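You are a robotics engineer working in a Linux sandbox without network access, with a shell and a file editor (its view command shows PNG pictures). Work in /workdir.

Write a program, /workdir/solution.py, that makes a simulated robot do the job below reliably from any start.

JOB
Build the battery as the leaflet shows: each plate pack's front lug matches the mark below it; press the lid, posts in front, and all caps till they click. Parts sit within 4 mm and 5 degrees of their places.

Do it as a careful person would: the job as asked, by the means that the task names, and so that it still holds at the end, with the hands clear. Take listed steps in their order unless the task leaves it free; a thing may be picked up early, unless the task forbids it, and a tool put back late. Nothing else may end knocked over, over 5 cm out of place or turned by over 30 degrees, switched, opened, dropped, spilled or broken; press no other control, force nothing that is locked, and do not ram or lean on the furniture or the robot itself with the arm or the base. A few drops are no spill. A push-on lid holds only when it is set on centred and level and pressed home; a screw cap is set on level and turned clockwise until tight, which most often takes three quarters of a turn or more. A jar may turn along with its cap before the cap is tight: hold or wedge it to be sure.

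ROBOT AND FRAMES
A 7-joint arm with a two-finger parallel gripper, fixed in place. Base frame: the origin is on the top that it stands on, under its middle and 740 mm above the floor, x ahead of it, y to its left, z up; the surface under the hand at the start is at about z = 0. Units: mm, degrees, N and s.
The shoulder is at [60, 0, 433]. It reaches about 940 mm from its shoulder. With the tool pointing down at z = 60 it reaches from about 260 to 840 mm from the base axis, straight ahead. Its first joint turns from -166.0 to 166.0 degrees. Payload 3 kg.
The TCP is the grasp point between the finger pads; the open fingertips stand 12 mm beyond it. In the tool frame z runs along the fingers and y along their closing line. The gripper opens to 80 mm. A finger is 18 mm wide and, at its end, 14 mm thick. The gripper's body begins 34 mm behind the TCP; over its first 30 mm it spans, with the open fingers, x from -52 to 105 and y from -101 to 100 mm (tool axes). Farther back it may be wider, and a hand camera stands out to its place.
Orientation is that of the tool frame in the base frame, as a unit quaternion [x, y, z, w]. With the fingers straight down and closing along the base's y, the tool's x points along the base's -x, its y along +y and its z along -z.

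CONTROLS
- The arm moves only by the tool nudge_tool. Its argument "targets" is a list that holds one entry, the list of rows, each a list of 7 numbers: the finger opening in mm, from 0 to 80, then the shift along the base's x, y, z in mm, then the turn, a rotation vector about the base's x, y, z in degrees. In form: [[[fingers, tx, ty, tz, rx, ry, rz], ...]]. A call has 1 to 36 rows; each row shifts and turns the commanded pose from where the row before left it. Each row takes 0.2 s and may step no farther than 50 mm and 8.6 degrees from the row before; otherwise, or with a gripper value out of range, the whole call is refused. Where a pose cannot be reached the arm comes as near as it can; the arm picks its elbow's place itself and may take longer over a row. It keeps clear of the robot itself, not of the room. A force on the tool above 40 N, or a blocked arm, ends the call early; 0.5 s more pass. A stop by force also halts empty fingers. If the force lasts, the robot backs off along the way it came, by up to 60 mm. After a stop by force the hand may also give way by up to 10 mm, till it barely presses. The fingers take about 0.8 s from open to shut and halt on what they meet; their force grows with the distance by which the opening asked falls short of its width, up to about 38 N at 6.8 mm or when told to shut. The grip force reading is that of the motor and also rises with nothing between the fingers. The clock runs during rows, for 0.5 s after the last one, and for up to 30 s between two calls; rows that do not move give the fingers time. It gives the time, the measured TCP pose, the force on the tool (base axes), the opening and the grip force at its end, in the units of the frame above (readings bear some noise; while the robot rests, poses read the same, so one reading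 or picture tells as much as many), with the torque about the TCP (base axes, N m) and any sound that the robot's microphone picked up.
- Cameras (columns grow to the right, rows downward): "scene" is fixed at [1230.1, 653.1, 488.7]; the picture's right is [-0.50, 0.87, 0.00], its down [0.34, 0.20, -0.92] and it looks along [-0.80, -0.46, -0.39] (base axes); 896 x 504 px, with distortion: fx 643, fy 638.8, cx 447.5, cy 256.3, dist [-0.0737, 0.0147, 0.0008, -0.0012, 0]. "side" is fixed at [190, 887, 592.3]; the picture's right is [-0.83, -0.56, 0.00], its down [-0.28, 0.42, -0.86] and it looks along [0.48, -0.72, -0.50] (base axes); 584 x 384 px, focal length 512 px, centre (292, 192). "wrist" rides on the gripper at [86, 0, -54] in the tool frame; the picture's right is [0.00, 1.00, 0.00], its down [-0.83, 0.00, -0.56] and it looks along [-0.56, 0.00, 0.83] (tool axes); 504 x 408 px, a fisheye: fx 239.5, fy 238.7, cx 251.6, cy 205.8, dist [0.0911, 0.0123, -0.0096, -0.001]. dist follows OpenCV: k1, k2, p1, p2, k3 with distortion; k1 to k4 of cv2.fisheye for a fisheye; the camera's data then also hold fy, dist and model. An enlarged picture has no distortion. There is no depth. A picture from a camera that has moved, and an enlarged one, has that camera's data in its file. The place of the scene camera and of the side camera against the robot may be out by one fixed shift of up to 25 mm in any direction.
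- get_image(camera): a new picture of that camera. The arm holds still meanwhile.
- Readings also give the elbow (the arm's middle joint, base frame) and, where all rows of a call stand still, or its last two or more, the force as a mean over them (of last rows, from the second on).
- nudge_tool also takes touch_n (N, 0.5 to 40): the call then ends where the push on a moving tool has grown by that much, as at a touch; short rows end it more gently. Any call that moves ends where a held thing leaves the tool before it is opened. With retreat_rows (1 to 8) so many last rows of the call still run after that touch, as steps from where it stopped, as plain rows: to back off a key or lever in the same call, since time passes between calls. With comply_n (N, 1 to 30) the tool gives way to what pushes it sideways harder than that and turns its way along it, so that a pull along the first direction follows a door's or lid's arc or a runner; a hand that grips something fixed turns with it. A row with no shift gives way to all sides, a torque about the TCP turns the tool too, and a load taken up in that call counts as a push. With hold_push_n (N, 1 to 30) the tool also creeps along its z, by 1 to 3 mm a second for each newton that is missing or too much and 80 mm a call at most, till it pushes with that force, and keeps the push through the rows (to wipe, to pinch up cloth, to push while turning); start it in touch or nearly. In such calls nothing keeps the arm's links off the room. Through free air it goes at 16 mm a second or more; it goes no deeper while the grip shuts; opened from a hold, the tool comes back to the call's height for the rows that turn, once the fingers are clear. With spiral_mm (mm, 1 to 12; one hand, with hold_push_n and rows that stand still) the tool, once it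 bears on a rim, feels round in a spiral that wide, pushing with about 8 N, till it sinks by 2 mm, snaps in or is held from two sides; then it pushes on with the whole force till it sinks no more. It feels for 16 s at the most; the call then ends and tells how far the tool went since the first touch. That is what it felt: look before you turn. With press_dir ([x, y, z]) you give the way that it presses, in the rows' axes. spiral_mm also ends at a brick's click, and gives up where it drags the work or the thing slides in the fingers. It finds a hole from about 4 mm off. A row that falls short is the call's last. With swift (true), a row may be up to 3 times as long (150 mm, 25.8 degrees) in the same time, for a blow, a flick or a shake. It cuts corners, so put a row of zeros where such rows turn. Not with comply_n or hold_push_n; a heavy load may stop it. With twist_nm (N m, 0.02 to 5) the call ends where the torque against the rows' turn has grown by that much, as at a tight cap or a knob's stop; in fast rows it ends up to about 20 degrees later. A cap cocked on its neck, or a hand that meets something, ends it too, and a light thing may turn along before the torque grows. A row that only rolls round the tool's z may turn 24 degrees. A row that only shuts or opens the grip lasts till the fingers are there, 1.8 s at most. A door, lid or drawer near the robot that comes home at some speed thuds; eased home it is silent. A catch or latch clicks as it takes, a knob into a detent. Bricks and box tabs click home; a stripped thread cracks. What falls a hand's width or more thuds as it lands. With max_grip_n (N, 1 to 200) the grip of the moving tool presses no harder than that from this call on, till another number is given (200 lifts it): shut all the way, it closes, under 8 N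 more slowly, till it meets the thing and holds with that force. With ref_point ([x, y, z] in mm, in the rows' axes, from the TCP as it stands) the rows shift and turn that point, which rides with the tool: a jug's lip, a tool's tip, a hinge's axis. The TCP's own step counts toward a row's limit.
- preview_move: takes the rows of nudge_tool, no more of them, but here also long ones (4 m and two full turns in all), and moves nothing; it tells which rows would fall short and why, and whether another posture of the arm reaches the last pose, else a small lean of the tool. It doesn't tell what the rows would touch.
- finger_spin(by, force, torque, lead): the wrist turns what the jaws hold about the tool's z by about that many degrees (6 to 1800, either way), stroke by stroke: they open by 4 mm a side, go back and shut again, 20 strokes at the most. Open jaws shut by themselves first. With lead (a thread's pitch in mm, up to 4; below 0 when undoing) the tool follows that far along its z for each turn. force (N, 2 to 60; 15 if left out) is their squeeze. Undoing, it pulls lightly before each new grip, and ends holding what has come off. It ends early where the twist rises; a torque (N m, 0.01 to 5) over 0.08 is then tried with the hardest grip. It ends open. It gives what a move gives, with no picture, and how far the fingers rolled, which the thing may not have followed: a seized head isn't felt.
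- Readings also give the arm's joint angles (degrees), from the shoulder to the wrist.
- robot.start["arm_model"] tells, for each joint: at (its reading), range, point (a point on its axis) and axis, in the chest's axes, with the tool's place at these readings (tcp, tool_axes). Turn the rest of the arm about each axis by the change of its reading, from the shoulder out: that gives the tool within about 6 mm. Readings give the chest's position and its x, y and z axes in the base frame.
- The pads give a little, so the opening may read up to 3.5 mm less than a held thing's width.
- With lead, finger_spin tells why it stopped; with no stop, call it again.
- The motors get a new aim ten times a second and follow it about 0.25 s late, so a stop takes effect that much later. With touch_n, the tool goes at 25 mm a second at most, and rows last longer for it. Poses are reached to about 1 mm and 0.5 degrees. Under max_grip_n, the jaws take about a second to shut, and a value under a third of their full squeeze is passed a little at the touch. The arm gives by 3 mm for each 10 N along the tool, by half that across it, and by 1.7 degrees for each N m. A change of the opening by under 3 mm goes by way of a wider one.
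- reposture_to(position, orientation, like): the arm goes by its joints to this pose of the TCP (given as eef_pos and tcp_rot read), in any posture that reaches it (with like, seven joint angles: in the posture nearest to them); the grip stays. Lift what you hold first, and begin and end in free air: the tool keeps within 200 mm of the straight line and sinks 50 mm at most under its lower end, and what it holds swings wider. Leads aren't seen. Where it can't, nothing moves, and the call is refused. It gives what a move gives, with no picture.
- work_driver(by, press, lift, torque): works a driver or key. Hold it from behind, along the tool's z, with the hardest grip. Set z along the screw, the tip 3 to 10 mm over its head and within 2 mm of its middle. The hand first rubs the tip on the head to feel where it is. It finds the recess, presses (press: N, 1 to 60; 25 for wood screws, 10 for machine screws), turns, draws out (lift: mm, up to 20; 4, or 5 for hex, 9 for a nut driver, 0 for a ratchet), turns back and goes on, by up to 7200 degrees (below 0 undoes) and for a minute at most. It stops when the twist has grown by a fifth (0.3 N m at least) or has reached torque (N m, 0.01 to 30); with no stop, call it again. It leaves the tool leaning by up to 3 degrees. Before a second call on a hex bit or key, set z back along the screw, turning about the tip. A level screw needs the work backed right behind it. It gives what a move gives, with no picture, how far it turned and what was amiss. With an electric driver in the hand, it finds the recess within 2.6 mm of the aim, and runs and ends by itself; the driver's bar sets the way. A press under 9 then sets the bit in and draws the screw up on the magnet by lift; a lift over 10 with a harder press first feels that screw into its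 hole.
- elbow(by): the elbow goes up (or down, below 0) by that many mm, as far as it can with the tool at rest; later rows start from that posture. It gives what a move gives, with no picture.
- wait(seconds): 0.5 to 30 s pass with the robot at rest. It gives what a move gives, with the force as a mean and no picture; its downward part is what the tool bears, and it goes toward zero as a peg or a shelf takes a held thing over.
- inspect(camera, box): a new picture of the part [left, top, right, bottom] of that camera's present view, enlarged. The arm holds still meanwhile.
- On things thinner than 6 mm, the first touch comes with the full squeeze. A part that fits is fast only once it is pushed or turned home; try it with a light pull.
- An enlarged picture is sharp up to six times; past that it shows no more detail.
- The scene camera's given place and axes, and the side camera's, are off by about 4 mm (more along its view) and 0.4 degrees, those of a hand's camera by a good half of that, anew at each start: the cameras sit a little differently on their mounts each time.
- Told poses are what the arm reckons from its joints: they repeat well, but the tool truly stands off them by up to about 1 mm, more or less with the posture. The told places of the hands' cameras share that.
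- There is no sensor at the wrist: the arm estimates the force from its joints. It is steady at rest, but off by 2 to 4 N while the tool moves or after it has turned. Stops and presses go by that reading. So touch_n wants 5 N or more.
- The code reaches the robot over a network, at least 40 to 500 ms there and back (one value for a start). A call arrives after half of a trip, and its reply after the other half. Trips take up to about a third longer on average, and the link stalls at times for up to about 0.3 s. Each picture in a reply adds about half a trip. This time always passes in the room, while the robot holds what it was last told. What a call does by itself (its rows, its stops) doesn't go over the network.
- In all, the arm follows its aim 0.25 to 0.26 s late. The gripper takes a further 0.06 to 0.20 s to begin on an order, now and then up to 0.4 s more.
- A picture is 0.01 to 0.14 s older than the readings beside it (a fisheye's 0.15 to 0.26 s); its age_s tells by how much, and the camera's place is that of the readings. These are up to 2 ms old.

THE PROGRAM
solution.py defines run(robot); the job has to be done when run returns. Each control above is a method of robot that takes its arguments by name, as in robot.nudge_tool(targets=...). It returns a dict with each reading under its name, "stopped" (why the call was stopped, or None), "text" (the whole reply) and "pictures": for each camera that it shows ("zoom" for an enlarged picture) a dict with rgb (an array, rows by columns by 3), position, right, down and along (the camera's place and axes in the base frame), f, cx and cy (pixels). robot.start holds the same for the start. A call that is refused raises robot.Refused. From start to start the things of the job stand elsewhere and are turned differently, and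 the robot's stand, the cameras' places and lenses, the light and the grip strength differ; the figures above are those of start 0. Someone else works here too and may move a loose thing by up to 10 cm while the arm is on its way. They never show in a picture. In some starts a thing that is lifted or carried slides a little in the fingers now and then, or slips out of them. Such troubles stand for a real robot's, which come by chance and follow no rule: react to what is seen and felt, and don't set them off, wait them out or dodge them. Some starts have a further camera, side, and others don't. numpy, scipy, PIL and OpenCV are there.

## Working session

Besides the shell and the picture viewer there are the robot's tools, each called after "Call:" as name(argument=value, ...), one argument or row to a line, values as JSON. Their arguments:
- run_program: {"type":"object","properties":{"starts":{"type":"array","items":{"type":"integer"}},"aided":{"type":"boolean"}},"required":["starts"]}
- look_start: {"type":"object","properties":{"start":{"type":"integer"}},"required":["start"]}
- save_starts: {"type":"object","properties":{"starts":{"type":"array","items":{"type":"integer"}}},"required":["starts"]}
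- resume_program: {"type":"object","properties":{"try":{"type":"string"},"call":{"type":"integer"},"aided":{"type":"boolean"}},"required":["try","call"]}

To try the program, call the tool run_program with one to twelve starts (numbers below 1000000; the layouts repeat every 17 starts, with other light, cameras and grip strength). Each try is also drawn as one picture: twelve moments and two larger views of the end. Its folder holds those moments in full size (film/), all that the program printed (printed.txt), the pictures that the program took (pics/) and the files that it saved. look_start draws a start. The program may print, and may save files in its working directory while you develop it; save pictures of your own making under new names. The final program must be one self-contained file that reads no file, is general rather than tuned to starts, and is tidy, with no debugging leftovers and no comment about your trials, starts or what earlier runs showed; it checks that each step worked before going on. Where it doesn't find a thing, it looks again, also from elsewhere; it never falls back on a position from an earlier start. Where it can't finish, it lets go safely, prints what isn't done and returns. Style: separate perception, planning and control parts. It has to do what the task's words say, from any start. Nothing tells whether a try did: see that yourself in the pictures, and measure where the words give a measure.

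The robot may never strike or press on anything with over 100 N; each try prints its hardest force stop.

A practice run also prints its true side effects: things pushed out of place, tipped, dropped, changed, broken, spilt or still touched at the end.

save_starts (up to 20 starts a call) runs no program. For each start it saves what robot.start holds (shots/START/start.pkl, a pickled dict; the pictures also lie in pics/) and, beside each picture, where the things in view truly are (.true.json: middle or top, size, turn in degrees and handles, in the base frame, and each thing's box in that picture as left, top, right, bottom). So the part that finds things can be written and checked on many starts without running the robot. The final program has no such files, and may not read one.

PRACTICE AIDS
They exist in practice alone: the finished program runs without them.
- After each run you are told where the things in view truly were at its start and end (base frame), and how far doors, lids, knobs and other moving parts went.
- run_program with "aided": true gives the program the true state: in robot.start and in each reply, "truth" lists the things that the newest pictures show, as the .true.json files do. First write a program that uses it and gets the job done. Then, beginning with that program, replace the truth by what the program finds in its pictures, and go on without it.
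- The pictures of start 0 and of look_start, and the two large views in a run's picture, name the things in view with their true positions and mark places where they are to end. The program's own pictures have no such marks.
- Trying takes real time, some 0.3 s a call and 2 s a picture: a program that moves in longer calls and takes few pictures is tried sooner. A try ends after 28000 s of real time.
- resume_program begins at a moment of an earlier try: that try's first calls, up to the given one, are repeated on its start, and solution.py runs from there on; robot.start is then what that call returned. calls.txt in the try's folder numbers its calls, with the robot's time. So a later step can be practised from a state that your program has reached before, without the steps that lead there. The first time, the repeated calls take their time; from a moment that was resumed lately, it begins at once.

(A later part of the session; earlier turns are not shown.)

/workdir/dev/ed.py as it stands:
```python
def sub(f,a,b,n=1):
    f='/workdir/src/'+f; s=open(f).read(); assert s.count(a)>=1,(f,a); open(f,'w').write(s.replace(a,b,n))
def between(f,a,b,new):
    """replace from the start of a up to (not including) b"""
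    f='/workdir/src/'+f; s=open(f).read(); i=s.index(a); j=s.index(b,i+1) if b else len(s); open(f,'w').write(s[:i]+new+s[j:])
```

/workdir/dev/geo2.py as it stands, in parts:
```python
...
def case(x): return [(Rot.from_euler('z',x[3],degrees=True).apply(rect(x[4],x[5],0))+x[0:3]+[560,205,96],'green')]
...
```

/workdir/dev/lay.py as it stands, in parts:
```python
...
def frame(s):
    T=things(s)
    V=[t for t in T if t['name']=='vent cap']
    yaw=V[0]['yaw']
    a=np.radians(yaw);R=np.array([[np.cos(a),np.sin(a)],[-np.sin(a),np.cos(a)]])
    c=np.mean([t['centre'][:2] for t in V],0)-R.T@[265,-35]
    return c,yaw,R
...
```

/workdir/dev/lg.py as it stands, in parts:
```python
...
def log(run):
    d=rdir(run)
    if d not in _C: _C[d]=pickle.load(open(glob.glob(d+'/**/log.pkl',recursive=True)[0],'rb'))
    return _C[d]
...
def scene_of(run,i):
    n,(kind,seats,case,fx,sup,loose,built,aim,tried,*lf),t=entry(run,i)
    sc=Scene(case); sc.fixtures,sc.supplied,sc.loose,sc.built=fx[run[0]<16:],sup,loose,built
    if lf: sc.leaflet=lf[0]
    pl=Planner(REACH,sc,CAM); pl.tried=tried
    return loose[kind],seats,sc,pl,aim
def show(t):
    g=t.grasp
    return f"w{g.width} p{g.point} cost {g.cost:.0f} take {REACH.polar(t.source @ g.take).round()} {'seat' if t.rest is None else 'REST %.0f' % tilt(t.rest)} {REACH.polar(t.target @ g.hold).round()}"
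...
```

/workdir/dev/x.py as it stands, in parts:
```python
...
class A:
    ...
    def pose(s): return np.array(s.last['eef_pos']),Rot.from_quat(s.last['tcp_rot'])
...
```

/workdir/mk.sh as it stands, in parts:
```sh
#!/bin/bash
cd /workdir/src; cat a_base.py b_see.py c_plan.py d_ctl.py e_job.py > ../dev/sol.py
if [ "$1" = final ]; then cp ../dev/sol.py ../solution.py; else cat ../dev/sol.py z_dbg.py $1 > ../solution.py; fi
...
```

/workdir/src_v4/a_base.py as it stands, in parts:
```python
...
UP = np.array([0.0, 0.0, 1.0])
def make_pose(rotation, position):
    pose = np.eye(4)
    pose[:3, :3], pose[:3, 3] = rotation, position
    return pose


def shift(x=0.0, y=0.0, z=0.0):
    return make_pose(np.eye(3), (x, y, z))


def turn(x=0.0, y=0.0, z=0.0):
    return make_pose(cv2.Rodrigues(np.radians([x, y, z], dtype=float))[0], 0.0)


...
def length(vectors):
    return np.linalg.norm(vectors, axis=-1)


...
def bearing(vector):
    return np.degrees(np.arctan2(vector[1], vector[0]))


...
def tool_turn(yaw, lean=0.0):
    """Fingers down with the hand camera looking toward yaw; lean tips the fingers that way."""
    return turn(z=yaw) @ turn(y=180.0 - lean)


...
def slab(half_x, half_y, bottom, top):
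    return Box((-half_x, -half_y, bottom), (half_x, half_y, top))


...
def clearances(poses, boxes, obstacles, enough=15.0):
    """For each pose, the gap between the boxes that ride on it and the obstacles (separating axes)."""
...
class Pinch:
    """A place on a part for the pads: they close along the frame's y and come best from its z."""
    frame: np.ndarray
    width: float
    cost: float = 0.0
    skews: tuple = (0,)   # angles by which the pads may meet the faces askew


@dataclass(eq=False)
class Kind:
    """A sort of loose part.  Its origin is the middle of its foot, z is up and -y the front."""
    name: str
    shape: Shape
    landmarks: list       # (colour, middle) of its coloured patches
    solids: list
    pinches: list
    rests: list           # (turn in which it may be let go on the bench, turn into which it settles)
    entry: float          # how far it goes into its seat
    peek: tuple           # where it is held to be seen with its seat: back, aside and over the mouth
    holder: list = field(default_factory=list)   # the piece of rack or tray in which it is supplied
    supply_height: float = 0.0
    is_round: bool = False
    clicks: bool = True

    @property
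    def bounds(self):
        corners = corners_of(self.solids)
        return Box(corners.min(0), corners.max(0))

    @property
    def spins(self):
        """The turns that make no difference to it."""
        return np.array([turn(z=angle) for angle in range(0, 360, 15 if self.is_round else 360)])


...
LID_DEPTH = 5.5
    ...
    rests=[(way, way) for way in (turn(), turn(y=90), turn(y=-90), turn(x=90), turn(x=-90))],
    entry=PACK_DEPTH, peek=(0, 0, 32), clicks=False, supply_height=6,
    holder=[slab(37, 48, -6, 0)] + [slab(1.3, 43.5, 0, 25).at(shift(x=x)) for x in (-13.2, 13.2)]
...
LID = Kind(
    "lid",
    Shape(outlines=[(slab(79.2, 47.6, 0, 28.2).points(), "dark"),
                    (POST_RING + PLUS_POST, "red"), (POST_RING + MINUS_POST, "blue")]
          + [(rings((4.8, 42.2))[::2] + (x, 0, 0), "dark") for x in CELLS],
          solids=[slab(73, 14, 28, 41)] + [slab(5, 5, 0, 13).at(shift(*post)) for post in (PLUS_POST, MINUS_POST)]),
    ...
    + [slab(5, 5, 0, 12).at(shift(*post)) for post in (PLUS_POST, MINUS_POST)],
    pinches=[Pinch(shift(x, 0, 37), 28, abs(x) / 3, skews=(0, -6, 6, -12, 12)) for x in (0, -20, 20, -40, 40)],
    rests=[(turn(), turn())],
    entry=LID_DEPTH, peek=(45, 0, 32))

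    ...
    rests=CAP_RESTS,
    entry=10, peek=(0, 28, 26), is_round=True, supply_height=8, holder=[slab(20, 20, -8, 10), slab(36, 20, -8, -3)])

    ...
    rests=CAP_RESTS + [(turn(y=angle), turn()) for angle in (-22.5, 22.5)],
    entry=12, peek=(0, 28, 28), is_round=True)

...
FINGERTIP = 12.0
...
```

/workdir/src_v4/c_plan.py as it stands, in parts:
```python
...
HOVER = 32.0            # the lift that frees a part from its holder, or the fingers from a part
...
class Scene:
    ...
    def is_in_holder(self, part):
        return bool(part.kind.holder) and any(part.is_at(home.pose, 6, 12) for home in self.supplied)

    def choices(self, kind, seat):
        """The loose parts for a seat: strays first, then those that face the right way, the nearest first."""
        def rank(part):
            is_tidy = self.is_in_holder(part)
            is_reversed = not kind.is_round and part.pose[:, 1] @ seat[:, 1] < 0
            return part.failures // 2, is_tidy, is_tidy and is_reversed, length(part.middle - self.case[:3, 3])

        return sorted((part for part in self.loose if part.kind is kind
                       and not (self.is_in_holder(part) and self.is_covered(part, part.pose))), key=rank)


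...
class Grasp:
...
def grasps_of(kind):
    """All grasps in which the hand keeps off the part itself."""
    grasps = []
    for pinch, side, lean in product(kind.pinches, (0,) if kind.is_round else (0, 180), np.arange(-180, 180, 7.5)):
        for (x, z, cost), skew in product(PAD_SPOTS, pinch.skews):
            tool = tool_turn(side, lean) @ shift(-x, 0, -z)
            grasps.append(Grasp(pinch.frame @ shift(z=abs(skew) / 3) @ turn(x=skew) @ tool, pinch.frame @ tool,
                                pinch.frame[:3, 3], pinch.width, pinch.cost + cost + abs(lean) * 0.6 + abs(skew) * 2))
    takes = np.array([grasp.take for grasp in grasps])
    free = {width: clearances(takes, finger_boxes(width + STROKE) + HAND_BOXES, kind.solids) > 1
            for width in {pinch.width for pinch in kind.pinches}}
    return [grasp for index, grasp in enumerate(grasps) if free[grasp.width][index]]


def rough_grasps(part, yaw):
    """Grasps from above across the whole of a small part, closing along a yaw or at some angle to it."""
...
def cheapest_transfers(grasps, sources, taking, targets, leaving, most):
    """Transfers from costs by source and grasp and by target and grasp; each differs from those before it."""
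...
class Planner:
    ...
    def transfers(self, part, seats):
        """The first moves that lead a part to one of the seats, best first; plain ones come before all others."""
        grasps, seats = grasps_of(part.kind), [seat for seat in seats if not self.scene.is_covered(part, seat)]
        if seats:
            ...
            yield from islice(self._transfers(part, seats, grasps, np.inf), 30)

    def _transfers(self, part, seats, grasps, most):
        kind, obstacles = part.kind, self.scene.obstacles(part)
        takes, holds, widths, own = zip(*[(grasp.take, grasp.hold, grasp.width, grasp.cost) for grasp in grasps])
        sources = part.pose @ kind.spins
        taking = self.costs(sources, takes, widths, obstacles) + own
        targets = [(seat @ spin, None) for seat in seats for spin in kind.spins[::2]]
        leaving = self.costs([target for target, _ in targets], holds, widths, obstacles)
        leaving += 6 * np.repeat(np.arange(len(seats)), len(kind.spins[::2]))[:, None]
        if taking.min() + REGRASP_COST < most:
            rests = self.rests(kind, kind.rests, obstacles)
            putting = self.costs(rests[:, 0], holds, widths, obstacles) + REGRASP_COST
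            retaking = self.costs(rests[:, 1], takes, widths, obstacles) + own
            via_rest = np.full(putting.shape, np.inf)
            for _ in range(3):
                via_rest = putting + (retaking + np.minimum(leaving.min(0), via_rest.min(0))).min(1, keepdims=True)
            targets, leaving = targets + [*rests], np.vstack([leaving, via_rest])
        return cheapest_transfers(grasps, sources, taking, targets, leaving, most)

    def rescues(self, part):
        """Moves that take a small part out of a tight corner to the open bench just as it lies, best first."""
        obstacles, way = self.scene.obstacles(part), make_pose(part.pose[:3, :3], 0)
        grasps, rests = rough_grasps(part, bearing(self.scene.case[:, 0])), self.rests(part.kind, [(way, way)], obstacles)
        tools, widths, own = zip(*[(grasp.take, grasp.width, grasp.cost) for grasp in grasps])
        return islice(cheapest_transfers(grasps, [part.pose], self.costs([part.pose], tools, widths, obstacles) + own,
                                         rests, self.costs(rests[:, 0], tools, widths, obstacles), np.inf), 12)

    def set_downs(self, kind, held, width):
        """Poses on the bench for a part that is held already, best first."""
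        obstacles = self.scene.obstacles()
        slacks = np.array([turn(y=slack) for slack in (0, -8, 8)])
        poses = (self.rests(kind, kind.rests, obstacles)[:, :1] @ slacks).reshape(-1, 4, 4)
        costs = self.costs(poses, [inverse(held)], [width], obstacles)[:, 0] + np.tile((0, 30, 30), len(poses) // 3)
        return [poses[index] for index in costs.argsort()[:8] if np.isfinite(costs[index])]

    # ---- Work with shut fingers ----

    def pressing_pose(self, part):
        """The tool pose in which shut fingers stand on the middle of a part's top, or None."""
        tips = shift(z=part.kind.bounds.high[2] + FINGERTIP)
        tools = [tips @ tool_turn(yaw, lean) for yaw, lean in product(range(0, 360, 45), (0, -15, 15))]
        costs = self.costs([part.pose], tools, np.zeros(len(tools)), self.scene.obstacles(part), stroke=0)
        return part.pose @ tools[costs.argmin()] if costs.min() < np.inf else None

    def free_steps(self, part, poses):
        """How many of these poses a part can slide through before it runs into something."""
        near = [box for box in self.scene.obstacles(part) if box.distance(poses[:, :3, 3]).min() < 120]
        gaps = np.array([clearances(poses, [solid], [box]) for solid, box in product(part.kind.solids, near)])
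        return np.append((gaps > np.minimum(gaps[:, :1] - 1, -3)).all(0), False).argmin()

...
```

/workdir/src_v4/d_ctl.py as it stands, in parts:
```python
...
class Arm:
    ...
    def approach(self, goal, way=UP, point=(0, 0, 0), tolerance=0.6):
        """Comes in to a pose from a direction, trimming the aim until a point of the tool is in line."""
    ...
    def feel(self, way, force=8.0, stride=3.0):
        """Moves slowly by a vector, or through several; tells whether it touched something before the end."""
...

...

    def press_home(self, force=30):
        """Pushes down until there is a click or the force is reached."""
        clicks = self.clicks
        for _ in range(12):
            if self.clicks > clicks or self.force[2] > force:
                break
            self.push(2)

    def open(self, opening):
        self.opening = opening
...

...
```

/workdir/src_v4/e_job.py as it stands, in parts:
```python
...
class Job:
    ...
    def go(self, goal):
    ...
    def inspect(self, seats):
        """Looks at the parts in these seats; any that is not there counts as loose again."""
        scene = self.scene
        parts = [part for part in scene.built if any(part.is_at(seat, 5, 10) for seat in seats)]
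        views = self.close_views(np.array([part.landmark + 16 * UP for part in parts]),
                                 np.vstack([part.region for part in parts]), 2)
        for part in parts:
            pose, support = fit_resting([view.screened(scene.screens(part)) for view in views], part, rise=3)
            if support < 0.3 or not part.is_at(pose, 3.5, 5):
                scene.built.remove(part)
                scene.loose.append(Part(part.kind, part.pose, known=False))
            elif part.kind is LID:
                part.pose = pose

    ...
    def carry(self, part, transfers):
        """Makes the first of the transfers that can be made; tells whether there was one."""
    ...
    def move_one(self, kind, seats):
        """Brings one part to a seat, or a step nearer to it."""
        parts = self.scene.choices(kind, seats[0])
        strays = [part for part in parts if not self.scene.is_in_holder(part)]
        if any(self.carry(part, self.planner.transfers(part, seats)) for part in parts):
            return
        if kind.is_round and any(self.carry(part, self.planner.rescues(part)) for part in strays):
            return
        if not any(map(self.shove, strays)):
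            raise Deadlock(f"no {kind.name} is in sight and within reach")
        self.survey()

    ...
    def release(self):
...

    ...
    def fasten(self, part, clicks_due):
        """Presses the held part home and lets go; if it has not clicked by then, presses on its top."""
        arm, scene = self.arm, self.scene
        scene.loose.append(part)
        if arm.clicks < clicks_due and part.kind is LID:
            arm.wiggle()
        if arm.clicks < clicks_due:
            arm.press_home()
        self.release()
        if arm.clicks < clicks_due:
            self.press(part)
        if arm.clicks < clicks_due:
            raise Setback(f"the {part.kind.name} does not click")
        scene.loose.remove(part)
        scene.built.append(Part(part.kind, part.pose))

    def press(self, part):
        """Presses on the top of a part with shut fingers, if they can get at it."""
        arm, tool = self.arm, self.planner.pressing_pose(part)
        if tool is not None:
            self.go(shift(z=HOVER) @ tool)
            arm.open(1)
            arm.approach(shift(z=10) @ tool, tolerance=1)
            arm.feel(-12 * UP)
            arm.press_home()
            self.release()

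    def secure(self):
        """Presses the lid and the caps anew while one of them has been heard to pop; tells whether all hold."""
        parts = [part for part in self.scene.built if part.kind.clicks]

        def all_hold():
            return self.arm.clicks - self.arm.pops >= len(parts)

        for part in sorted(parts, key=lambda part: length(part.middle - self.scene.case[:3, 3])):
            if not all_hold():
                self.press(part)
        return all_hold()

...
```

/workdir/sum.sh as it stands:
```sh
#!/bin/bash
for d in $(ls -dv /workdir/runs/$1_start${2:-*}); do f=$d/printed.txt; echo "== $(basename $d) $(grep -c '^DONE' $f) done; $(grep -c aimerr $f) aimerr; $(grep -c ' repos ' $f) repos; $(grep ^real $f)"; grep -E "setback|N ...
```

```bash
cd /workdir/dev && cat > e1.py <<'E'
from ed import *
sub('a_base.py','''    skews: tuple = (0,)   # angles by which the pads may meet the faces askew
''','''    skews: tuple = (0,)     # angles by which the pads may meet the faces askew
    can_seat: bool = True   # False where a press from here would cock the part
''')
sub('a_base.py','''    pinches=[Pinch(shift(x, 0, 37), 28, abs(x) / 3, skews=(0, -6, 6, -12, 12)) for x in (0, -20, 20, -40, 40)],
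    rests=[(turn(), turn())],
    entry=LID_DEPTH, peek=(45, 0, 32))''','''    pinches=[Pinch(shift(x, 0, 37), 28, abs(x) * 0.8, skews=(0, -6, 6, -12, 12), can_seat=abs(x) < 20)
             for x in (0, -16, 16, -40, 40)],
    rests=[(turn(), turn())],
    entry=LID_DEPTH, peek=(45, 0, 32), pressed=(28.2, 40))''')
sub('a_base.py','''    holder: list = field(''','''    pressed: tuple = None   # the height at which fingertips press it till it clicks, and their gap
    holder: list = field(''')
sub('a_base.py','''    is_round: bool = False
    clicks: bool = True

''','''    is_round: bool = False

    @property
    def clicks(self):
        return self.pressed is not None

''')
sub('a_base.py','peek=(0, 0, 32), clicks=False, supply','peek=(0, 0, 32), supply')
sub('a_base.py','''    entry=10, peek=(0, 28, 26), is_round=True, supply_height=8, holder=[slab(20, 20, -8, 10), slab(36, 20, -8, -3)])''','''    entry=10, peek=(0, 28, 26), pressed=(26, 1), is_round=True, supply_height=8,
    holder=[slab(20, 20, -8, 10), slab(36, 20, -8, -3)])''')
sub('a_base.py','peek=(0, 28, 28), is_round','peek=(0, 28, 28), pressed=(20, 1), is_round')
sub('c_plan.py','''    cost: float
    is_rough: bool''','''    cost: float
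    can_seat: bool = False
    is_rough: bool''')
sub('c_plan.py','''            grasps.append(Grasp(pinch.frame @ shift(z=abs(skew) / 3) @ turn(x=skew) @ tool, pinch.frame @ tool,
                                pinch.frame[:3, 3], pinch.width, pinch.cost + cost + abs(lean) * 0.6 + abs(skew) * 2))''','''            cost += pinch.cost + abs(lean) * 0.6 + abs(skew) * 2
            grasps.append(Grasp(pinch.frame @ shift(z=abs(skew) / 3) @ turn(x=skew) @ tool, pinch.frame @ tool,
                                pinch.frame[:3, 3], pinch.width, cost, pinch.can_seat))''')
sub('c_plan.py','''len(kind.spins[::2]))[:, None]
''','''len(kind.spins[::2]))[:, None]
        leaving[:, [not grasp.can_seat for grasp in grasps]] = np.inf
''')
between('c_plan.py','    def rescues(self, part):','    def set_downs','''    def rescues(self, part):
        """Moves that take a part out of a tight corner to the open bench just as it lies, best first."""
        kind, obstacles, way = part.kind, self.scene.obstacles(part), make_pose(part.pose[:3, :3], 0)
        grasps = rough_grasps(part, bearing(self.scene.case[:, 0])) if kind.is_round else grasps_of(kind)
        takes, holds, widths, own = zip(*[(grasp.take, grasp.hold, grasp.width, grasp.cost) for grasp in grasps])
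        rests = self.rests(kind, [(way, way)], obstacles)
        return islice(cheapest_transfers(grasps, [part.pose], self.costs([part.pose], takes, widths, obstacles) + own,
                                         rests, self.costs(rests[:, 0], holds, widths, obstacles), np.inf), 12)

''')
between('c_plan.py','    # ---- Work with shut fingers','    def free_steps','''    # ---- Work with the fingertips ----

    def pressing_pose(self, part):
        """The tool pose in which the fingertips stand on the middle of a part, or None."""
        height, gap = part.kind.pressed
        tools = [shift(z=height) @ tool_turn(yaw, lean) @ shift(z=-FINGERTIP)
                 for yaw, lean in product(range(0, 360, 45 if part.kind.is_round else 180), (0, -15, 15))]
        costs = self.costs([part.pose], tools, np.full(len(tools), gap), self.scene.obstacles(part), stroke=0)
        return part.pose @ tools[costs.argmin()] if costs.min() < np.inf else None

''')
sub('c_plan.py','''    def choices(self, kind, seat):''','''    def neighbours(self, part):
        """The loose parts of other kinds that lie close by a part."""
        return [other for other in self.loose if other.kind is not part.kind and not self.is_in_holder(other)
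                and clearances(part.pose[None], part.kind.solids, other.boxes, 40.0)[0] < 30]

    def choices(self, kind, seat):''')
sub('e_job.py','''        if kind.is_round and any(self.carry(part, self.planner.rescues(part)) for part in strays):
            return
''','''        cramped = strays * kind.is_round + [other for part in strays for other in self.scene.neighbours(part)]
        if any(self.carry(part, self.planner.rescues(part)) for part in cramped):
            return
''')
between('e_job.py','    def press(self, part):','    def secure','''    def press(self, part):
        """Presses on a part with the fingertips till it clicks, if they can get at it."""
        arm, tool, clicks = self.arm, self.planner.pressing_pose(part), self.arm.clicks
        if tool is not None:
            self.go(shift(z=HOVER) @ tool)
            arm.open(part.kind.pressed[1])
            arm.approach(shift(z=18) @ tool, tolerance=1)
            arm.feel(-20 * UP)
            arm.press_home(clicks + 1)
            self.release()

''')
sub('e_job.py','''        if arm.clicks < clicks_due:
            arm.press_home()
''','''        arm.press_home(clicks_due)
''')
sub('d_ctl.py','''    def press_home(self, force=30):
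        """Pushes down until there is a click or the force is reached."""
        clicks = self.clicks
        for _ in range(12):
            if self.clicks > clicks or''','''    def press_home(self, clicks_due, force=30):
        """Pushes down until the count of clicks or the force is reached."""
        for _ in range(12):
            if self.clicks >= clicks_due or''')
sub('e_job.py','''        for part in sorted(parts, key=lambda part: length(part.middle - self.scene.case[:3, 3])):
''','''        for part in parts:
''')
E
python3 e1.py && cd .. && ./mk.sh && cd dev && cat > t10.py <<'E'
from lg import *
import time
part,seats,sc,pl,aim=scene_of((27,42),88)
for o in sc.neighbours(part):
    print(o.kind.name); print([show(t) for t in islice(pl.rescues(o),2)])
    sc.loose.remove(o)
print([show(t) for t in islice(pl.transfers(part,seats),2)]); print([show(t) for t in islice(pl.rescues(part),2)])
for run in [(27,s) for s in (26,31,37,39,40,41,42,44,45)]+[(25,s) for s in (27,29,30,32,33,34,35,36,38)]:
    for i,e in enumerate(log(run)):
        if e[0]=='choose':
            part,seats,sc,pl,aim=scene_of(run,i)
            if part.kind is LID:
                t0=time.time(); print(run,[show(t) for t in islice(pl.transfers(part,seats),1)],round(time.time()-t0))
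E
python3 t10.py
```

```text
plus post cap
['w19 p[ 0.  0. 10.] cost 9 take [ 30. 418.  17.  -0.  -0.  -8.] REST 0 [ 45. 530.  17.  -0.  -0.  -8.]', 'w19 p[ 0.  0. 10.] cost 9 take [ 30. 418.  17.  -0.  -0.  -8.] REST 0 [ 45. 530.  17.  30.   4.  -7.]']
[]
['w23 p[ 0.  -2.1 12.3] cost 42 take [ 30. 437.  15. -30.  -8. -14.] REST 90 [ 45. 530.  15.  -0.  -0. -16.]', 'w23 p[ 0.  -2.1 12.3] cost 47 take [ 31. 434.  15. -31.  -4.  -7.] REST 90 [ 45. 528.  15.  30.   4.  -7.]']
(27, 26) ['w28 p[-16.   0.  37.] cost 38 take [ 26. 812.  47. 126.  -8. -14.] seat [ 22. 558. 135. -22.   6.  14.]'] 5
(27, 31) ['w28 p[-16.   0.  37.] cost 30 take [ 19. 818.  44.  24.   9. -20.] seat [ 22. 558. 135. 159.   8.  21.]'] 4
(27, 37) ['w28 p[ 0.  0. 37.] cost 18 take [ 27. 813.  44.  49.  17. -15.] seat [ 22. 543. 135. 158.   9.  21.]'] 0
(27, 39) ['w28 p[ 0.  0. 37.] cost 0 take [ 21. 761.  43.  59.   0.  -0.] seat [ 22. 541. 134. 158.   0.   0.]'] 0
(27, 40) ['w28 p[ 0.  0. 37.] cost 13 take [ 24. 805.  45.  13.   3. -15.] seat [ 22. 543. 135. 157.   6.  14.]'] 0
(27, 41) ['w28 p[-16.   0.  37.] cost 30 take [-20. 819.  44. 141. -14. -18.] seat [-26. 514. 135. -18.   7.  21.]'] 4
(27, 42) ['w28 p[ 0.  0. 37.] cost 12 take [ 27. 784.  45. -90.  -0.  -6.] seat [ 22. 541. 134. -22.  -0.  -0.]'] 0
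(27, 44) ['w28 p[ 0.  0. 37.] cost 28 take [-83. 805.  49. -86.   1. -12.] seat [-85. 513. 136.  -5.  -0.  -0.]'] 4
(27, 45) ['w28 p[ 0.  0. 37.] cost 0 take [-73. 746.  43. -17.  -0.  -0.] seat [-74. 531. 133. -16.  -0.  -0.]'] 0
(25, 27) ['w28 p[ 0.  0. 37.] cost 28 take [-83. 804.  49. -85.   1. -12.] seat [-85. 512. 135.  -5.  -0.  -0.]'] 4
(25, 29) ['w28 p[ 0.  0. 37.] cost 4 take [ 25. 774.  43.  60.   6.  -4.] seat [ 22. 542. 133. 157.   3.   7.]'] 0
(25, 30) ['w28 p[16.  0. 37.] cost 30 take [ 42. 821.  44.  12.   5. -22.] seat [ 28. 521. 134.  18.   7. -21.]'] 4
(25, 32) ['w28 p[ 0.  0. 37.] cost 0 take [ 18. 331.  43. -10.  -0.  -0.] seat [ 30. 495. 133. -30.  -0.  -0.]'] 0
(25, 33) ['w28 p[ 0.  0. 37.] cost 0 take [ 14. 343.  43.  87.   0.  -0.] seat [ 30. 494. 133. -30.  -0.  -0.]'] 0
(25, 34) ['w28 p[ 0.  0. 37.] cost 0 take [ 32. 713.  43.  56.   0.  -0.] seat [ 22. 540. 133. 158.   0.   0.]'] 0
(25, 35) ['w28 p[ 0.  0. 37.] cost 4 take [ 23. 782.  43. -54.  -6.  -4.] seat [ 22. 539. 133. -22.  -3.  -7.]'] 0
(25, 36) ['w28 p[ 0.  0. 37.] cost 0 take [ 26. 765.  43.  62.   0.  -0.] seat [ 22. 541. 133. -22.  -0.  -0.]'] 0
(25, 38) ['w28 p[ 0.  0. 37.] cost 4 take [ 21. 770.  43. 106.  -7.  -2.] seat [ 22. 542. 133. -22.   3.   7.]'] 0
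```

Call:
run_program(
  starts=[41,42,43,46,47,48,49,50,51,54],
)

```text
start 41: the program ran to its end; ended at 603 s after 320 calls; force stops 0; side effects: none; picture: runs/030_start41/film.png
truly, at the start (base frame, mm): plate pack middle [630.0, -481.0, 57.0], turned 135.0 degrees; plate pack middle [594.0, -445.0, 57.0], turned 135.0 degrees; plate pack middle [559.0, -410.0, 57.0], turned 135.0 degrees; plate pack middle [311.0, -163.0, 57.0], turned -45.0 degrees; plate pack middle [276.0, -127.0, 57.0], turned -45.0 degrees; plate pack middle [240.0, -92.0, 57.0], turned -45.0 degrees; battery lid middle [837.0, -302.0, 22.0], turned -59.0 degrees; vent cap middle [385.0, -18.0, 21.0], turned 135.0 degrees; vent cap middle [357.0, 11.0, 21.0], turned 135.0 degrees; vent cap middle [329.0, 39.0, 21.0], turned 135.0 degrees; vent cap middle [357.0, -46.0, 21.0], turned 135.0 degrees; vent cap middle [329.0, -18.0, 21.0], turned 135.0 degrees; vent cap middle [301.0, 11.0, 21.0], turned 135.0 degrees; plus post cap middle [523.0, -110.0, 10.0], turned 145.0 degrees; leaflet middle [384.0, -487.0, 133.0], turned 133.0 degrees; battery case middle [506.0, -215.0, 52.0], turned 135.0 degrees
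truly, at the end (base frame, mm): plate pack middle [549.0, -259.0, 62.0], turned 135.0 degrees; plate pack middle [515.0, -224.0, 62.0], turned 135.0 degrees; plate pack middle [480.0, -189.0, 62.0], turned 135.0 degrees; plate pack middle [464.0, -172.0, 62.0], turned -45.0 degrees; plate pack middle [498.0, -207.0, 62.0], turned -45.0 degrees; plate pack middle [533.0, -241.0, 62.0], turned -45.0 degrees; battery lid middle [507.0, -215.0, 112.0], turned 135.0 degrees; vent cap middle [481.0, -189.0, 136.0], turned 120.0 degrees; vent cap middle [516.0, -224.0, 136.0], turned 120.0 degrees; vent cap middle [550.0, -259.0, 136.0], turned 106.0 degrees; vent cap middle [463.0, -172.0, 136.0], turned 135.0 degrees; vent cap middle [498.0, -207.0, 136.0], turned 120.0 degrees; vent cap middle [533.0, -241.0, 136.0], turned 120.0 degrees; plus post cap middle [571.0, -233.0, 129.0], turned -20.0 degrees; battery case middle [506.0, -215.0, 52.0], turned 135.0 degrees; leaflet middle [384.0, -487.0, 133.0], turned 133.0 degrees

start 42: the program ran to its end; ended at 507 s after 316 calls; force stops 0; side effects: none; picture: runs/030_start42/film.png
truly, at the start (base frame, mm): plate pack middle [835.0, 105.0, 57.0], turned 180.0 degrees; plate pack middle [785.0, 105.0, 57.0], turned 180.0 degrees; plate pack middle [735.0, 105.0, 57.0], turned 180.0 degrees; plate pack middle [385.0, 105.0, 57.0], turned 0.0 degrees; plate pack middle [335.0, 105.0, 57.0], turned 0.0 degrees; plate pack middle [285.0, 105.0, 57.0], turned 0.0 degrees; battery lid middle [762.0, 355.0, 22.0], turned 116.0 degrees; vent cap middle [335.0, 260.0, 21.0], turned 180.0 degrees; vent cap middle [295.0, 260.0, 21.0], turned 180.0 degrees; vent cap middle [255.0, 260.0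, 21.0], turned 180.0 degrees; vent cap middle [335.0, 220.0, 21.0], turned 180.0 degrees; vent cap middle [295.0, 220.0, 21.0], turned 180.0 degrees; vent cap middle [255.0, 220.0, 21.0], turned 180.0 degrees; plus post cap middle [426.0, 213.0, 10.0], turned 30.0 degrees; battery case middle [560.0, 205.0, 52.0], turned 180.0 degrees
truly, at the end (base frame, mm): plate pack middle [622.0, 205.0, 62.0], turned 180.0 degrees; plate pack middle [572.0, 205.0, 62.0], turned -180.0 degrees; plate pack middle [524.0, 206.0, 62.0], turned 180.0 degrees; plate pack middle [500.0, 205.0, 62.0], turned 0.0 degrees; plate pack middle [549.0, 205.0, 62.0], turned 0.0 degrees; plate pack middle [596.0, 205.0, 62.0], turned 0.0 degrees; battery lid middle [561.0, 205.0, 111.0], turned -180.0 degrees; vent cap middle [524.0, 205.0, 136.0], turned 165.0 degrees; vent cap middle [573.0, 205.0, 136.0], turned 165.0 degrees; vent cap middle [622.0, 205.0, 136.0], turned 150.0 degrees; vent cap middle [499.0, 205.0, 136.0], turned 165.0 degrees; vent cap middle [548.0, 205.0, 136.0], turned 161.0 degrees; vent cap middle [597.0, 205.0, 136.0], turned 165.0 degrees; plus post cap middle [619.0, 238.0, 129.0], turned 119.0 degrees; battery case middle [560.0, 205.0, 52.0], turned 180.0 degrees; leaflet middle [540.0, -146.0, 133.0], turned -177.0 degrees

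start 43: the program ran to its end; ended at 492 s after 316 calls; force stops 0; side effects: none; picture: runs/030_start43/film.png
truly, at the start (base frame, mm): plate pack middle [835.0, 105.0, 57.0], turned 180.0 degrees; plate pack middle [785.0, 105.0, 57.0], turned 180.0 degrees; plate pack middle [735.0, 105.0, 57.0], turned 180.0 degrees; plate pack middle [385.0, 105.0, 57.0], turned 0.0 degrees; plate pack middle [335.0, 105.0, 57.0], turned 0.0 degrees; plate pack middle [285.0, 105.0, 57.0], turned 0.0 degrees; battery lid middle [810.0, 343.0, 22.0], turned -27.0 degrees; vent cap middle [335.0, 260.0, 21.0], turned 180.0 degrees; vent cap middle [295.0, 260.0, 21.0], turned 180.0 degrees; vent cap middle [255.0, 260.0, 21.0], turned 180.0 degrees; vent cap middle [335.0, 220.0, 21.0], turned 180.0 degrees; vent cap middle [295.0, 220.0, 21.0], turned 180.0 degrees; vent cap middle [255.0, 220.0, 21.0], turned 180.0 degrees; plus post cap middle [404.0, 312.0, 10.0], turned 151.0 degrees; battery case middle [560.0, 205.0, 52.0], turned 180.0 degrees; leaflet middle [497.0, -84.0, 133.0], turned -178.0 degrees
truly, at the end (base frame, mm): plate pack middle [622.0, 205.0, 62.0], turned -180.0 degrees; plate pack middle [573.0, 205.0, 62.0], turned 180.0 degrees; plate pack middle [523.0, 206.0, 62.0], turned -180.0 degrees; plate pack middle [500.0, 205.0, 62.0], turned 0.0 degrees; plate pack middle [548.0, 206.0, 62.0], turned 0.0 degrees; plate pack middle [597.0, 205.0, 62.0], turned 0.0 degrees; battery lid middle [561.0, 206.0, 112.0], turned -180.0 degrees; vent cap middle [524.0, 206.0, 136.0], turned 165.0 degrees; vent cap middle [573.0, 206.0, 136.0], turned 165.0 degrees; vent cap middle [622.0, 206.0, 136.0], turned 150.0 degrees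; vent cap middle [500.0, 206.0, 136.0], turned 165.0 degrees; vent cap middle [549.0, 206.0, 136.0], turned 165.0 degrees; vent cap middle [598.0, 206.0, 136.0], turned 165.0 degrees; plus post cap middle [619.0, 239.0, 129.0], turned -119.0 degrees; battery case middle [560.0, 205.0, 52.0], turned 180.0 degrees; leaflet middle [497.0, -84.0, 133.0], turned -178.0 degrees

start 46: the program ran to its end; ended at 573 s after 322 calls; force stops 0; side effects: none; picture: runs/030_start46/film.png
truly, at the start (base frame, mm): plate pack middle [835.0, 105.0, 57.0], turned 180.0 degrees; plate pack middle [785.0, 105.0, 57.0], turned 180.0 degrees; plate pack middle [735.0, 105.0, 57.0], turned 180.0 degrees; plate pack middle [385.0, 105.0, 57.0], turned 0.0 degrees; plate pack middle [335.0, 105.0, 57.0], turned 0.0 degrees; plate pack middle [285.0, 105.0, 57.0], turned 0.0 degrees; battery lid middle [763.0, 325.0, 22.0], turned 85.0 degrees; vent cap middle [335.0, 260.0, 21.0], turned 180.0 degrees; vent cap middle [295.0, 260.0, 21.0], turned 180.0 degrees; vent cap middle [255.0, 260.0, 21.0], turned 180.0 degrees; vent cap middle [335.0, 220.0, 21.0], turned 180.0 degrees; vent cap middle [295.0, 220.0, 21.0], turned 180.0 degrees; vent cap middle [255.0, 220.0, 21.0], turned 180.0 degrees; plus post cap middle [508.0, 307.0, 10.0], turned -115.0 degrees; battery case middle [560.0, 205.0, 52.0], turned 180.0 degrees; leaflet middle [650.0, -150.0, 133.0], turned 178.0 degrees
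truly, at the end (base frame, mm): plate pack middle [622.0, 205.0, 62.0], turned -180.0 degrees; plate pack middle [574.0, 205.0, 62.0], turned 180.0 degrees; plate pack middle [524.0, 204.0, 62.0], turned 180.0 degrees; plate pack middle [500.0, 205.0, 62.0], turned 0.0 degrees; plate pack middle [549.0, 205.0, 62.0], turned 0.0 degrees; plate pack middle [597.0, 205.0, 62.0], turned 0.0 degrees; battery lid middle [561.0, 205.0, 111.0], turned -180.0 degrees; vent cap middle [524.0, 205.0, 136.0], turned 165.0 degrees; vent cap middle [573.0, 205.0, 136.0], turned 165.0 degrees; vent cap middle [622.0, 205.0, 136.0], turned 150.0 degrees; vent cap middle [500.0, 205.0, 136.0], turned 165.0 degrees; vent cap middle [549.0, 205.0, 136.0], turned 165.0 degrees; vent cap middle [598.0, 205.0, 136.0], turned 165.0 degrees; plus post cap middle [619.0, 238.0, 129.0], turned 36.0 degrees; battery case middle [560.0, 205.0, 52.0], turned 180.0 degrees; leaflet middle [650.0, -150.0, 133.0], turned 178.0 degrees

start 47: the program ran to its end; ended at 686 s after 346 calls; force stops 0; side effects: none; picture: runs/030_start47/film.png
truly, at the start (base frame, mm): plate pack middle [799.0, 382.0, 57.0], turned -135.0 degrees; plate pack middle [764.0, 346.0, 57.0], turned -135.0 degrees; plate pack middle [728.0, 311.0, 57.0], turned -135.0 degrees; plate pack middle [481.0, 64.0, 57.0], turned 45.0 degrees; plate pack middle [445.0, 28.0, 57.0], turned 45.0 degrees; plate pack middle [410.0, -7.0, 57.0], turned 45.0 degrees; battery lid middle [686.0, 564.0, 22.0], turned -127.0 degrees; vent cap middle [336.0, 138.0, 21.0], turned -135.0 degrees; vent cap middle [308.0, 110.0, 21.0], turned -135.0 degrees; vent cap middle [279.0, 81.0, 21.0], turned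 -135.0 degrees; vent cap middle [364.0, 110.0, 21.0], turned -135.0 degrees; vent cap middle [336.0, 81.0, 21.0], turned -135.0 degrees; vent cap middle [308.0, 53.0, 21.0], turned -135.0 degrees; plus post cap middle [413.0, 377.0, 10.0], turned 179.0 degrees; leaflet middle [729.0, -33.0, 133.0], turned -133.0 degrees; battery case middle [534.0, 258.0, 52.0], turned -135.0 degrees
truly, at the end (base frame, mm): plate pack middle [578.0, 302.0, 62.0], turned -135.0 degrees; plate pack middle [543.0, 266.0, 62.0], turned -135.0 degrees; plate pack middle [509.0, 232.0, 62.0], turned -135.0 degrees; plate pack middle [492.0, 215.0, 62.0], turned 45.0 degrees; plate pack middle [526.0, 249.0, 62.0], turned 45.0 degrees; plate pack middle [560.0, 284.0, 62.0], turned 45.0 degrees; battery lid middle [535.0, 258.0, 111.0], turned -135.0 degrees; vent cap middle [509.0, 232.0, 136.0], turned -150.0 degrees; vent cap middle [543.0, 267.0, 136.0], turned -151.0 degrees; vent cap middle [578.0, 302.0, 136.0], turned -104.0 degrees; vent cap middle [491.0, 215.0, 136.0], turned -135.0 degrees; vent cap middle [526.0, 249.0, 136.0], turned -135.0 degrees; vent cap middle [560.0, 284.0, 136.0], turned -135.0 degrees; plus post cap middle [552.0, 323.0, 129.0], turned -34.0 degrees; battery case middle [535.0, 258.0, 52.0], turned -135.0 degrees; leaflet middle [729.0, -33.0, 133.0], turned -133.0 degrees

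start 48: the program ran to its end; ended at 530 s after 330 calls; force stops 0; side effects: none; picture: runs/030_start48/film.png
truly, at the start (base frame, mm): plate pack middle [835.0, 105.0, 57.0], turned 180.0 degrees; plate pack middle [785.0, 105.0, 57.0], turned 180.0 degrees; plate pack middle [735.0, 105.0, 57.0], turned 180.0 degrees; plate pack middle [385.0, 105.0, 57.0], turned 0.0 degrees; plate pack middle [335.0, 105.0, 57.0], turned 0.0 degrees; plate pack middle [285.0, 105.0, 57.0], turned 0.0 degrees; battery lid middle [847.0, 286.0, 22.0], turned 43.0 degrees; vent cap middle [335.0, 260.0, 21.0], turned 180.0 degrees; vent cap middle [295.0, 260.0, 21.0], turned 180.0 degrees; vent cap middle [255.0, 260.0, 21.0], turned 180.0 degrees; vent cap middle [335.0, 220.0, 21.0], turned 180.0 degrees; vent cap middle [295.0, 220.0, 21.0], turned 180.0 degrees; vent cap middle [255.0, 220.0, 21.0], turned 180.0 degrees; plus post cap middle [421.0, 182.0, 10.0], turned 158.0 degrees; leaflet middle [608.0, -120.0, 133.0], turned 174.0 degrees; battery case middle [560.0, 205.0, 52.0], turned 180.0 degrees
truly, at the end (base frame, mm): plate pack middle [621.0, 205.0, 62.0], turned -180.0 degrees; plate pack middle [572.0, 205.0, 62.0], turned -180.0 degrees; plate pack middle [524.0, 205.0, 62.0], turned -180.0 degrees; plate pack middle [499.0, 205.0, 62.0], turned 0.0 degrees; plate pack middle [548.0, 205.0, 62.0], turned 0.0 degrees; plate pack middle [597.0, 205.0, 62.0], turned 0.0 degrees; battery lid middle [560.0, 205.0, 111.0], turned -180.0 degrees; vent cap middle [523.0, 205.0, 136.0], turned 165.0 degrees; vent cap middle [572.0, 205.0, 136.0], turned 165.0 degrees; vent cap middle [621.0, 206.0, 136.0], turned 150.0 degrees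; vent cap middle [499.0, 205.0, 136.0], turned 165.0 degrees; vent cap middle [548.0, 205.0, 136.0], turned 165.0 degrees; vent cap middle [597.0, 206.0, 136.0], turned 165.0 degrees; plus post cap middle [618.0, 239.0, 129.0], turned -131.0 degrees; battery case middle [560.0, 205.0, 52.0], turned -180.0 degrees; leaflet middle [608.0, -120.0, 133.0], turned 174.0 degrees

start 49: the program ran to its end; ended at 559 s after 306 calls; force stops 0; side effects: none; picture: runs/030_start49/film.png
truly, at the start (base frame, mm): plate pack middle [215.0, 345.0, 57.0], turned 0.0 degrees; plate pack middle [265.0, 345.0, 57.0], turned 0.0 degrees; plate pack middle [315.0, 345.0, 57.0], turned 0.0 degrees; plate pack middle [665.0, 345.0, 57.0], turned 180.0 degrees; plate pack middle [715.0, 345.0, 57.0], turned 180.0 degrees; plate pack middle [765.0, 345.0, 57.0], turned 180.0 degrees; battery lid middle [375.0, 102.0, 22.0], turned 8.0 degrees; vent cap middle [715.0, 190.0, 21.0], turned 0.0 degrees; vent cap middle [755.0, 190.0, 21.0], turned 0.0 degrees; vent cap middle [795.0, 190.0, 21.0], turned 0.0 degrees; vent cap middle [715.0, 230.0, 21.0], turned 0.0 degrees; vent cap middle [755.0, 230.0, 21.0], turned 0.0 degrees; vent cap middle [795.0, 230.0, 21.0], turned 0.0 degrees; plus post cap middle [535.0, 81.0, 10.0], turned 20.0 degrees; battery case middle [490.0, 245.0, 52.0], turned 0.0 degrees; leaflet middle [499.0, 554.0, 133.0], turned -10.0 degrees
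truly, at the end (base frame, mm): plate pack middle [526.0, 245.0, 62.0], turned 0.0 degrees; plate pack middle [479.0, 245.0, 62.0], turned 0.0 degrees; plate pack middle [429.0, 245.0, 62.0], turned 0.0 degrees; plate pack middle [454.0, 245.0, 62.0], turned -180.0 degrees; plate pack middle [503.0, 245.0, 62.0], turned -180.0 degrees; plate pack middle [551.0, 245.0, 62.0], turned 180.0 degrees; battery lid middle [491.0, 245.0, 111.0], turned 0.0 degrees; vent cap middle [454.0, 245.0, 136.0], turned 15.0 degrees; vent cap middle [503.0, 245.0, 136.0], turned 16.0 degrees; vent cap middle [552.0, 245.0, 136.0], turned 15.0 degrees; vent cap middle [429.0, 245.0, 136.0], turned 15.0 degrees; vent cap middle [478.0, 245.0, 136.0], turned 16.0 degrees; vent cap middle [527.0, 245.0, 136.0], turned 16.0 degrees; plus post cap middle [433.0, 212.0, 129.0], turned -71.0 degrees; battery case middle [491.0, 245.0, 52.0], turned 0.0 degrees; leaflet middle [499.0, 554.0, 133.0], turned -10.0 degrees

start 50: the program ran to its end; ended at 546 s after 309 calls; force stops 0; side effects: none; picture: runs/030_start50/film.png
truly, at the start (base frame, mm): plate pack middle [215.0, 345.0, 57.0], turned 0.0 degrees; plate pack middle [265.0, 345.0, 57.0], turned 0.0 degrees; plate pack middle [315.0, 345.0, 57.0], turned 0.0 degrees; plate pack middle [665.0, 345.0, 57.0], turned 180.0 degrees; plate pack middle [715.0, 345.0, 57.0], turned 180.0 degrees; plate pack middle [765.0, 345.0, 57.0], turned 180.0 degrees; battery lid middle [395.0, 82.0, 22.0], turned 100.0 degrees; vent cap middle [715.0, 190.0, 21.0], turned 0.0 degrees; vent cap middle [755.0, 190.0, 21.0], turned 0.0 degrees; vent cap middle [795.0, 190.0, 21.0], turned 0.0 degrees; vent cap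 middle [715.0, 230.0, 21.0], turned 0.0 degrees; vent cap middle [755.0, 230.0, 21.0], turned 0.0 degrees; vent cap middle [795.0, 230.0, 21.0], turned 0.0 degrees; plus post cap middle [579.0, 123.0, 10.0], turned -3.0 degrees; battery case middle [490.0, 245.0, 52.0], turned 0.0 degrees; leaflet middle [541.0, 574.0, 133.0], turned -2.0 degrees
truly, at the end (base frame, mm): plate pack middle [527.0, 245.0, 62.0], turned 0.0 degrees; plate pack middle [478.0, 245.0, 62.0], turned 0.0 degrees; plate pack middle [429.0, 245.0, 62.0], turned 0.0 degrees; plate pack middle [454.0, 245.0, 62.0], turned 180.0 degrees; plate pack middle [502.0, 245.0, 62.0], turned 180.0 degrees; plate pack middle [551.0, 245.0, 62.0], turned -180.0 degrees; battery lid middle [491.0, 245.0, 111.0], turned 0.0 degrees; vent cap middle [454.0, 245.0, 136.0], turned 15.0 degrees; vent cap middle [503.0, 245.0, 136.0], turned 15.0 degrees; vent cap middle [552.0, 245.0, 136.0], turned 15.0 degrees; vent cap middle [430.0, 245.0, 136.0], turned 15.0 degrees; vent cap middle [479.0, 245.0, 136.0], turned 16.0 degrees; vent cap middle [528.0, 245.0, 136.0], turned 15.0 degrees; plus post cap middle [433.0, 212.0, 129.0], turned 117.0 degrees; battery case middle [491.0, 245.0, 52.0], turned 0.0 degrees

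start 51: the program ran to its end; ended at 565 s after 334 calls; force stops 0; side effects: none; picture: runs/030_start51/film.png
truly, at the start (base frame, mm): plate pack middle [835.0, 105.0, 57.0], turned 180.0 degrees; plate pack middle [785.0, 105.0, 57.0], turned 180.0 degrees; plate pack middle [735.0, 105.0, 57.0], turned 180.0 degrees; plate pack middle [385.0, 105.0, 57.0], turned 0.0 degrees; plate pack middle [335.0, 105.0, 57.0], turned 0.0 degrees; plate pack middle [285.0, 105.0, 57.0], turned 0.0 degrees; battery lid middle [665.0, 380.0, 22.0], turned 87.0 degrees; vent cap middle [335.0, 260.0, 21.0], turned 180.0 degrees; vent cap middle [295.0, 260.0, 21.0], turned 180.0 degrees; vent cap middle [255.0, 260.0, 21.0], turned 180.0 degrees; vent cap middle [335.0, 220.0, 21.0], turned 180.0 degrees; vent cap middle [295.0, 220.0, 21.0], turned 180.0 degrees; vent cap middle [255.0, 220.0, 21.0], turned 180.0 degrees; plus post cap middle [493.0, 359.0, 10.0], turned 172.0 degrees; battery case middle [560.0, 205.0, 52.0], turned 180.0 degrees; leaflet middle [471.0, -106.0, 133.0], turned 167.0 degrees
truly, at the end (base frame, mm): plate pack middle [621.0, 205.0, 62.0], turned 180.0 degrees; plate pack middle [573.0, 205.0, 62.0], turned 180.0 degrees; plate pack middle [524.0, 205.0, 62.0], turned 180.0 degrees; plate pack middle [500.0, 205.0, 62.0], turned 0.0 degrees; plate pack middle [548.0, 205.0, 62.0], turned 0.0 degrees; plate pack middle [598.0, 205.0, 62.0], turned 0.0 degrees; battery lid middle [561.0, 205.0, 112.0], turned -180.0 degrees; vent cap middle [524.0, 205.0, 136.0], turned 165.0 degrees; vent cap middle [573.0, 205.0, 136.0], turned 165.0 degrees; vent cap middle [622.0, 206.0, 136.0], turned 150.0 degrees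; vent cap middle [499.0, 205.0, 137.0], turned 165.0 degrees; vent cap middle [548.0, 205.0, 136.0], turned 165.0 degrees; vent cap middle [597.0, 206.0, 136.0], turned 165.0 degrees; plus post cap middle [619.0, 239.0, 129.0], turned -158.0 degrees; battery case middle [560.0, 205.0, 52.0], turned 180.0 degrees; leaflet middle [471.0, -106.0, 133.0], turned 167.0 degrees

start 54: the program ran to its end; ended at 545 s after 323 calls; force stops 0; side effects: none; picture: runs/030_start54/film.png
truly, at the start (base frame, mm): plate pack middle [835.0, 105.0, 57.0], turned 180.0 degrees; plate pack middle [785.0, 105.0, 57.0], turned 180.0 degrees; plate pack middle [735.0, 105.0, 57.0], turned 180.0 degrees; plate pack middle [385.0, 105.0, 57.0], turned 0.0 degrees; plate pack middle [335.0, 105.0, 57.0], turned 0.0 degrees; plate pack middle [285.0, 105.0, 57.0], turned 0.0 degrees; battery lid middle [788.0, 374.0, 22.0], turned 76.0 degrees; vent cap middle [335.0, 260.0, 21.0], turned 180.0 degrees; vent cap middle [295.0, 260.0, 21.0], turned 180.0 degrees; vent cap middle [255.0, 260.0, 21.0], turned 180.0 degrees; vent cap middle [335.0, 220.0, 21.0], turned 180.0 degrees; vent cap middle [295.0, 220.0, 21.0], turned 180.0 degrees; vent cap middle [255.0, 220.0, 21.0], turned 180.0 degrees; plus post cap middle [482.0, 341.0, 10.0], turned 147.0 degrees; battery case middle [560.0, 205.0, 52.0], turned 180.0 degrees
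truly, at the end (base frame, mm): plate pack middle [622.0, 205.0, 62.0], turned -180.0 degrees; plate pack middle [572.0, 205.0, 62.0], turned -180.0 degrees; plate pack middle [524.0, 205.0, 62.0], turned 180.0 degrees; plate pack middle [500.0, 206.0, 62.0], turned 0.0 degrees; plate pack middle [548.0, 205.0, 62.0], turned 0.0 degrees; plate pack middle [597.0, 205.0, 62.0], turned 0.0 degrees; battery lid middle [561.0, 206.0, 111.0], turned -180.0 degrees; vent cap middle [524.0, 206.0, 136.0], turned 165.0 degrees; vent cap middle [573.0, 206.0, 136.0], turned 165.0 degrees; vent cap middle [622.0, 206.0, 136.0], turned 150.0 degrees; vent cap middle [500.0, 205.0, 136.0], turned 165.0 degrees; vent cap middle [549.0, 206.0, 136.0], turned 165.0 degrees; vent cap middle [598.0, 206.0, 136.0], turned 165.0 degrees; plus post cap middle [619.0, 239.0, 129.0], turned -63.0 degrees; battery case middle [560.0, 205.0, 52.0], turned 180.0 degrees; leaflet middle [647.0, -148.0, 133.0], turned 178.0 degrees
```

```bash
cd /workdir && cat > hear.sh <<'E'
#!/bin/bash
for d in $(ls -dv /workdir/runs/$1_start*); do echo -n "$(basename $d): "; grep -o "'heard': '[^']*'" $d/printed.txt | cut -d"'" -f4 | sed 's/snap/s/' | tr '\n' '|'; echo; done
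E
chmod +x hear.sh; W=170 H=20 ./sum.sh 030; ./hear.sh 030
```

```text
== 030_start41 14 done; 0 aimerr; 12 repos; real 467 cpu 41
== 030_start42 14 done; 0 aimerr; 6 repos; real 399 cpu 24
== 030_start43 14 done; 0 aimerr; 6 repos; real 395 cpu 30
== 030_start46 14 done; 0 aimerr; 11 repos; real 448 cpu 26
== 030_start47 14 done; 0 aimerr; 13 repos; real 526 cpu 33
setback: the plus post cap is not where it was
fit_fallen[91] @321 (1.8s) support 0.94 plus post cap mid [445.2 287.6 10.4] yaw 0.0 tilt 0.0
== 030_start48 14 done; 0 aimerr; 6 repos; real 451 cpu 31
== 030_start49 14 done; 0 aimerr; 4 repos; real 439 cpu 25
== 030_start50 14 done; 0 aimerr; 5 repos; real 438 cpu 25
== 030_start51 14 done; 0 aimerr; 12 repos; real 456 cpu 28
== 030_start54 14 done; 0 aimerr; 5 repos; real 427 cpu 28
030_start41: s|s|s|s|s|s|s|s|
030_start42: s|s|s|s|s|s|s|s|
030_start43: s|s|s|s|s|s|s|s|
030_start46: s|s|s|s|s|s|s|s|
030_start47: s|s|s|s|s|s|s|s|
030_start48: s|s|s|s|s|s|s|s|
030_start49: s|s|s|s|s|s|s|pop|s, snap|
030_start50: s|s|s|s|s|s|s|s|
030_start51: s|s|s|s|s|s|s|s|
030_start54: s|s|s|s|s|s|s|s|
```

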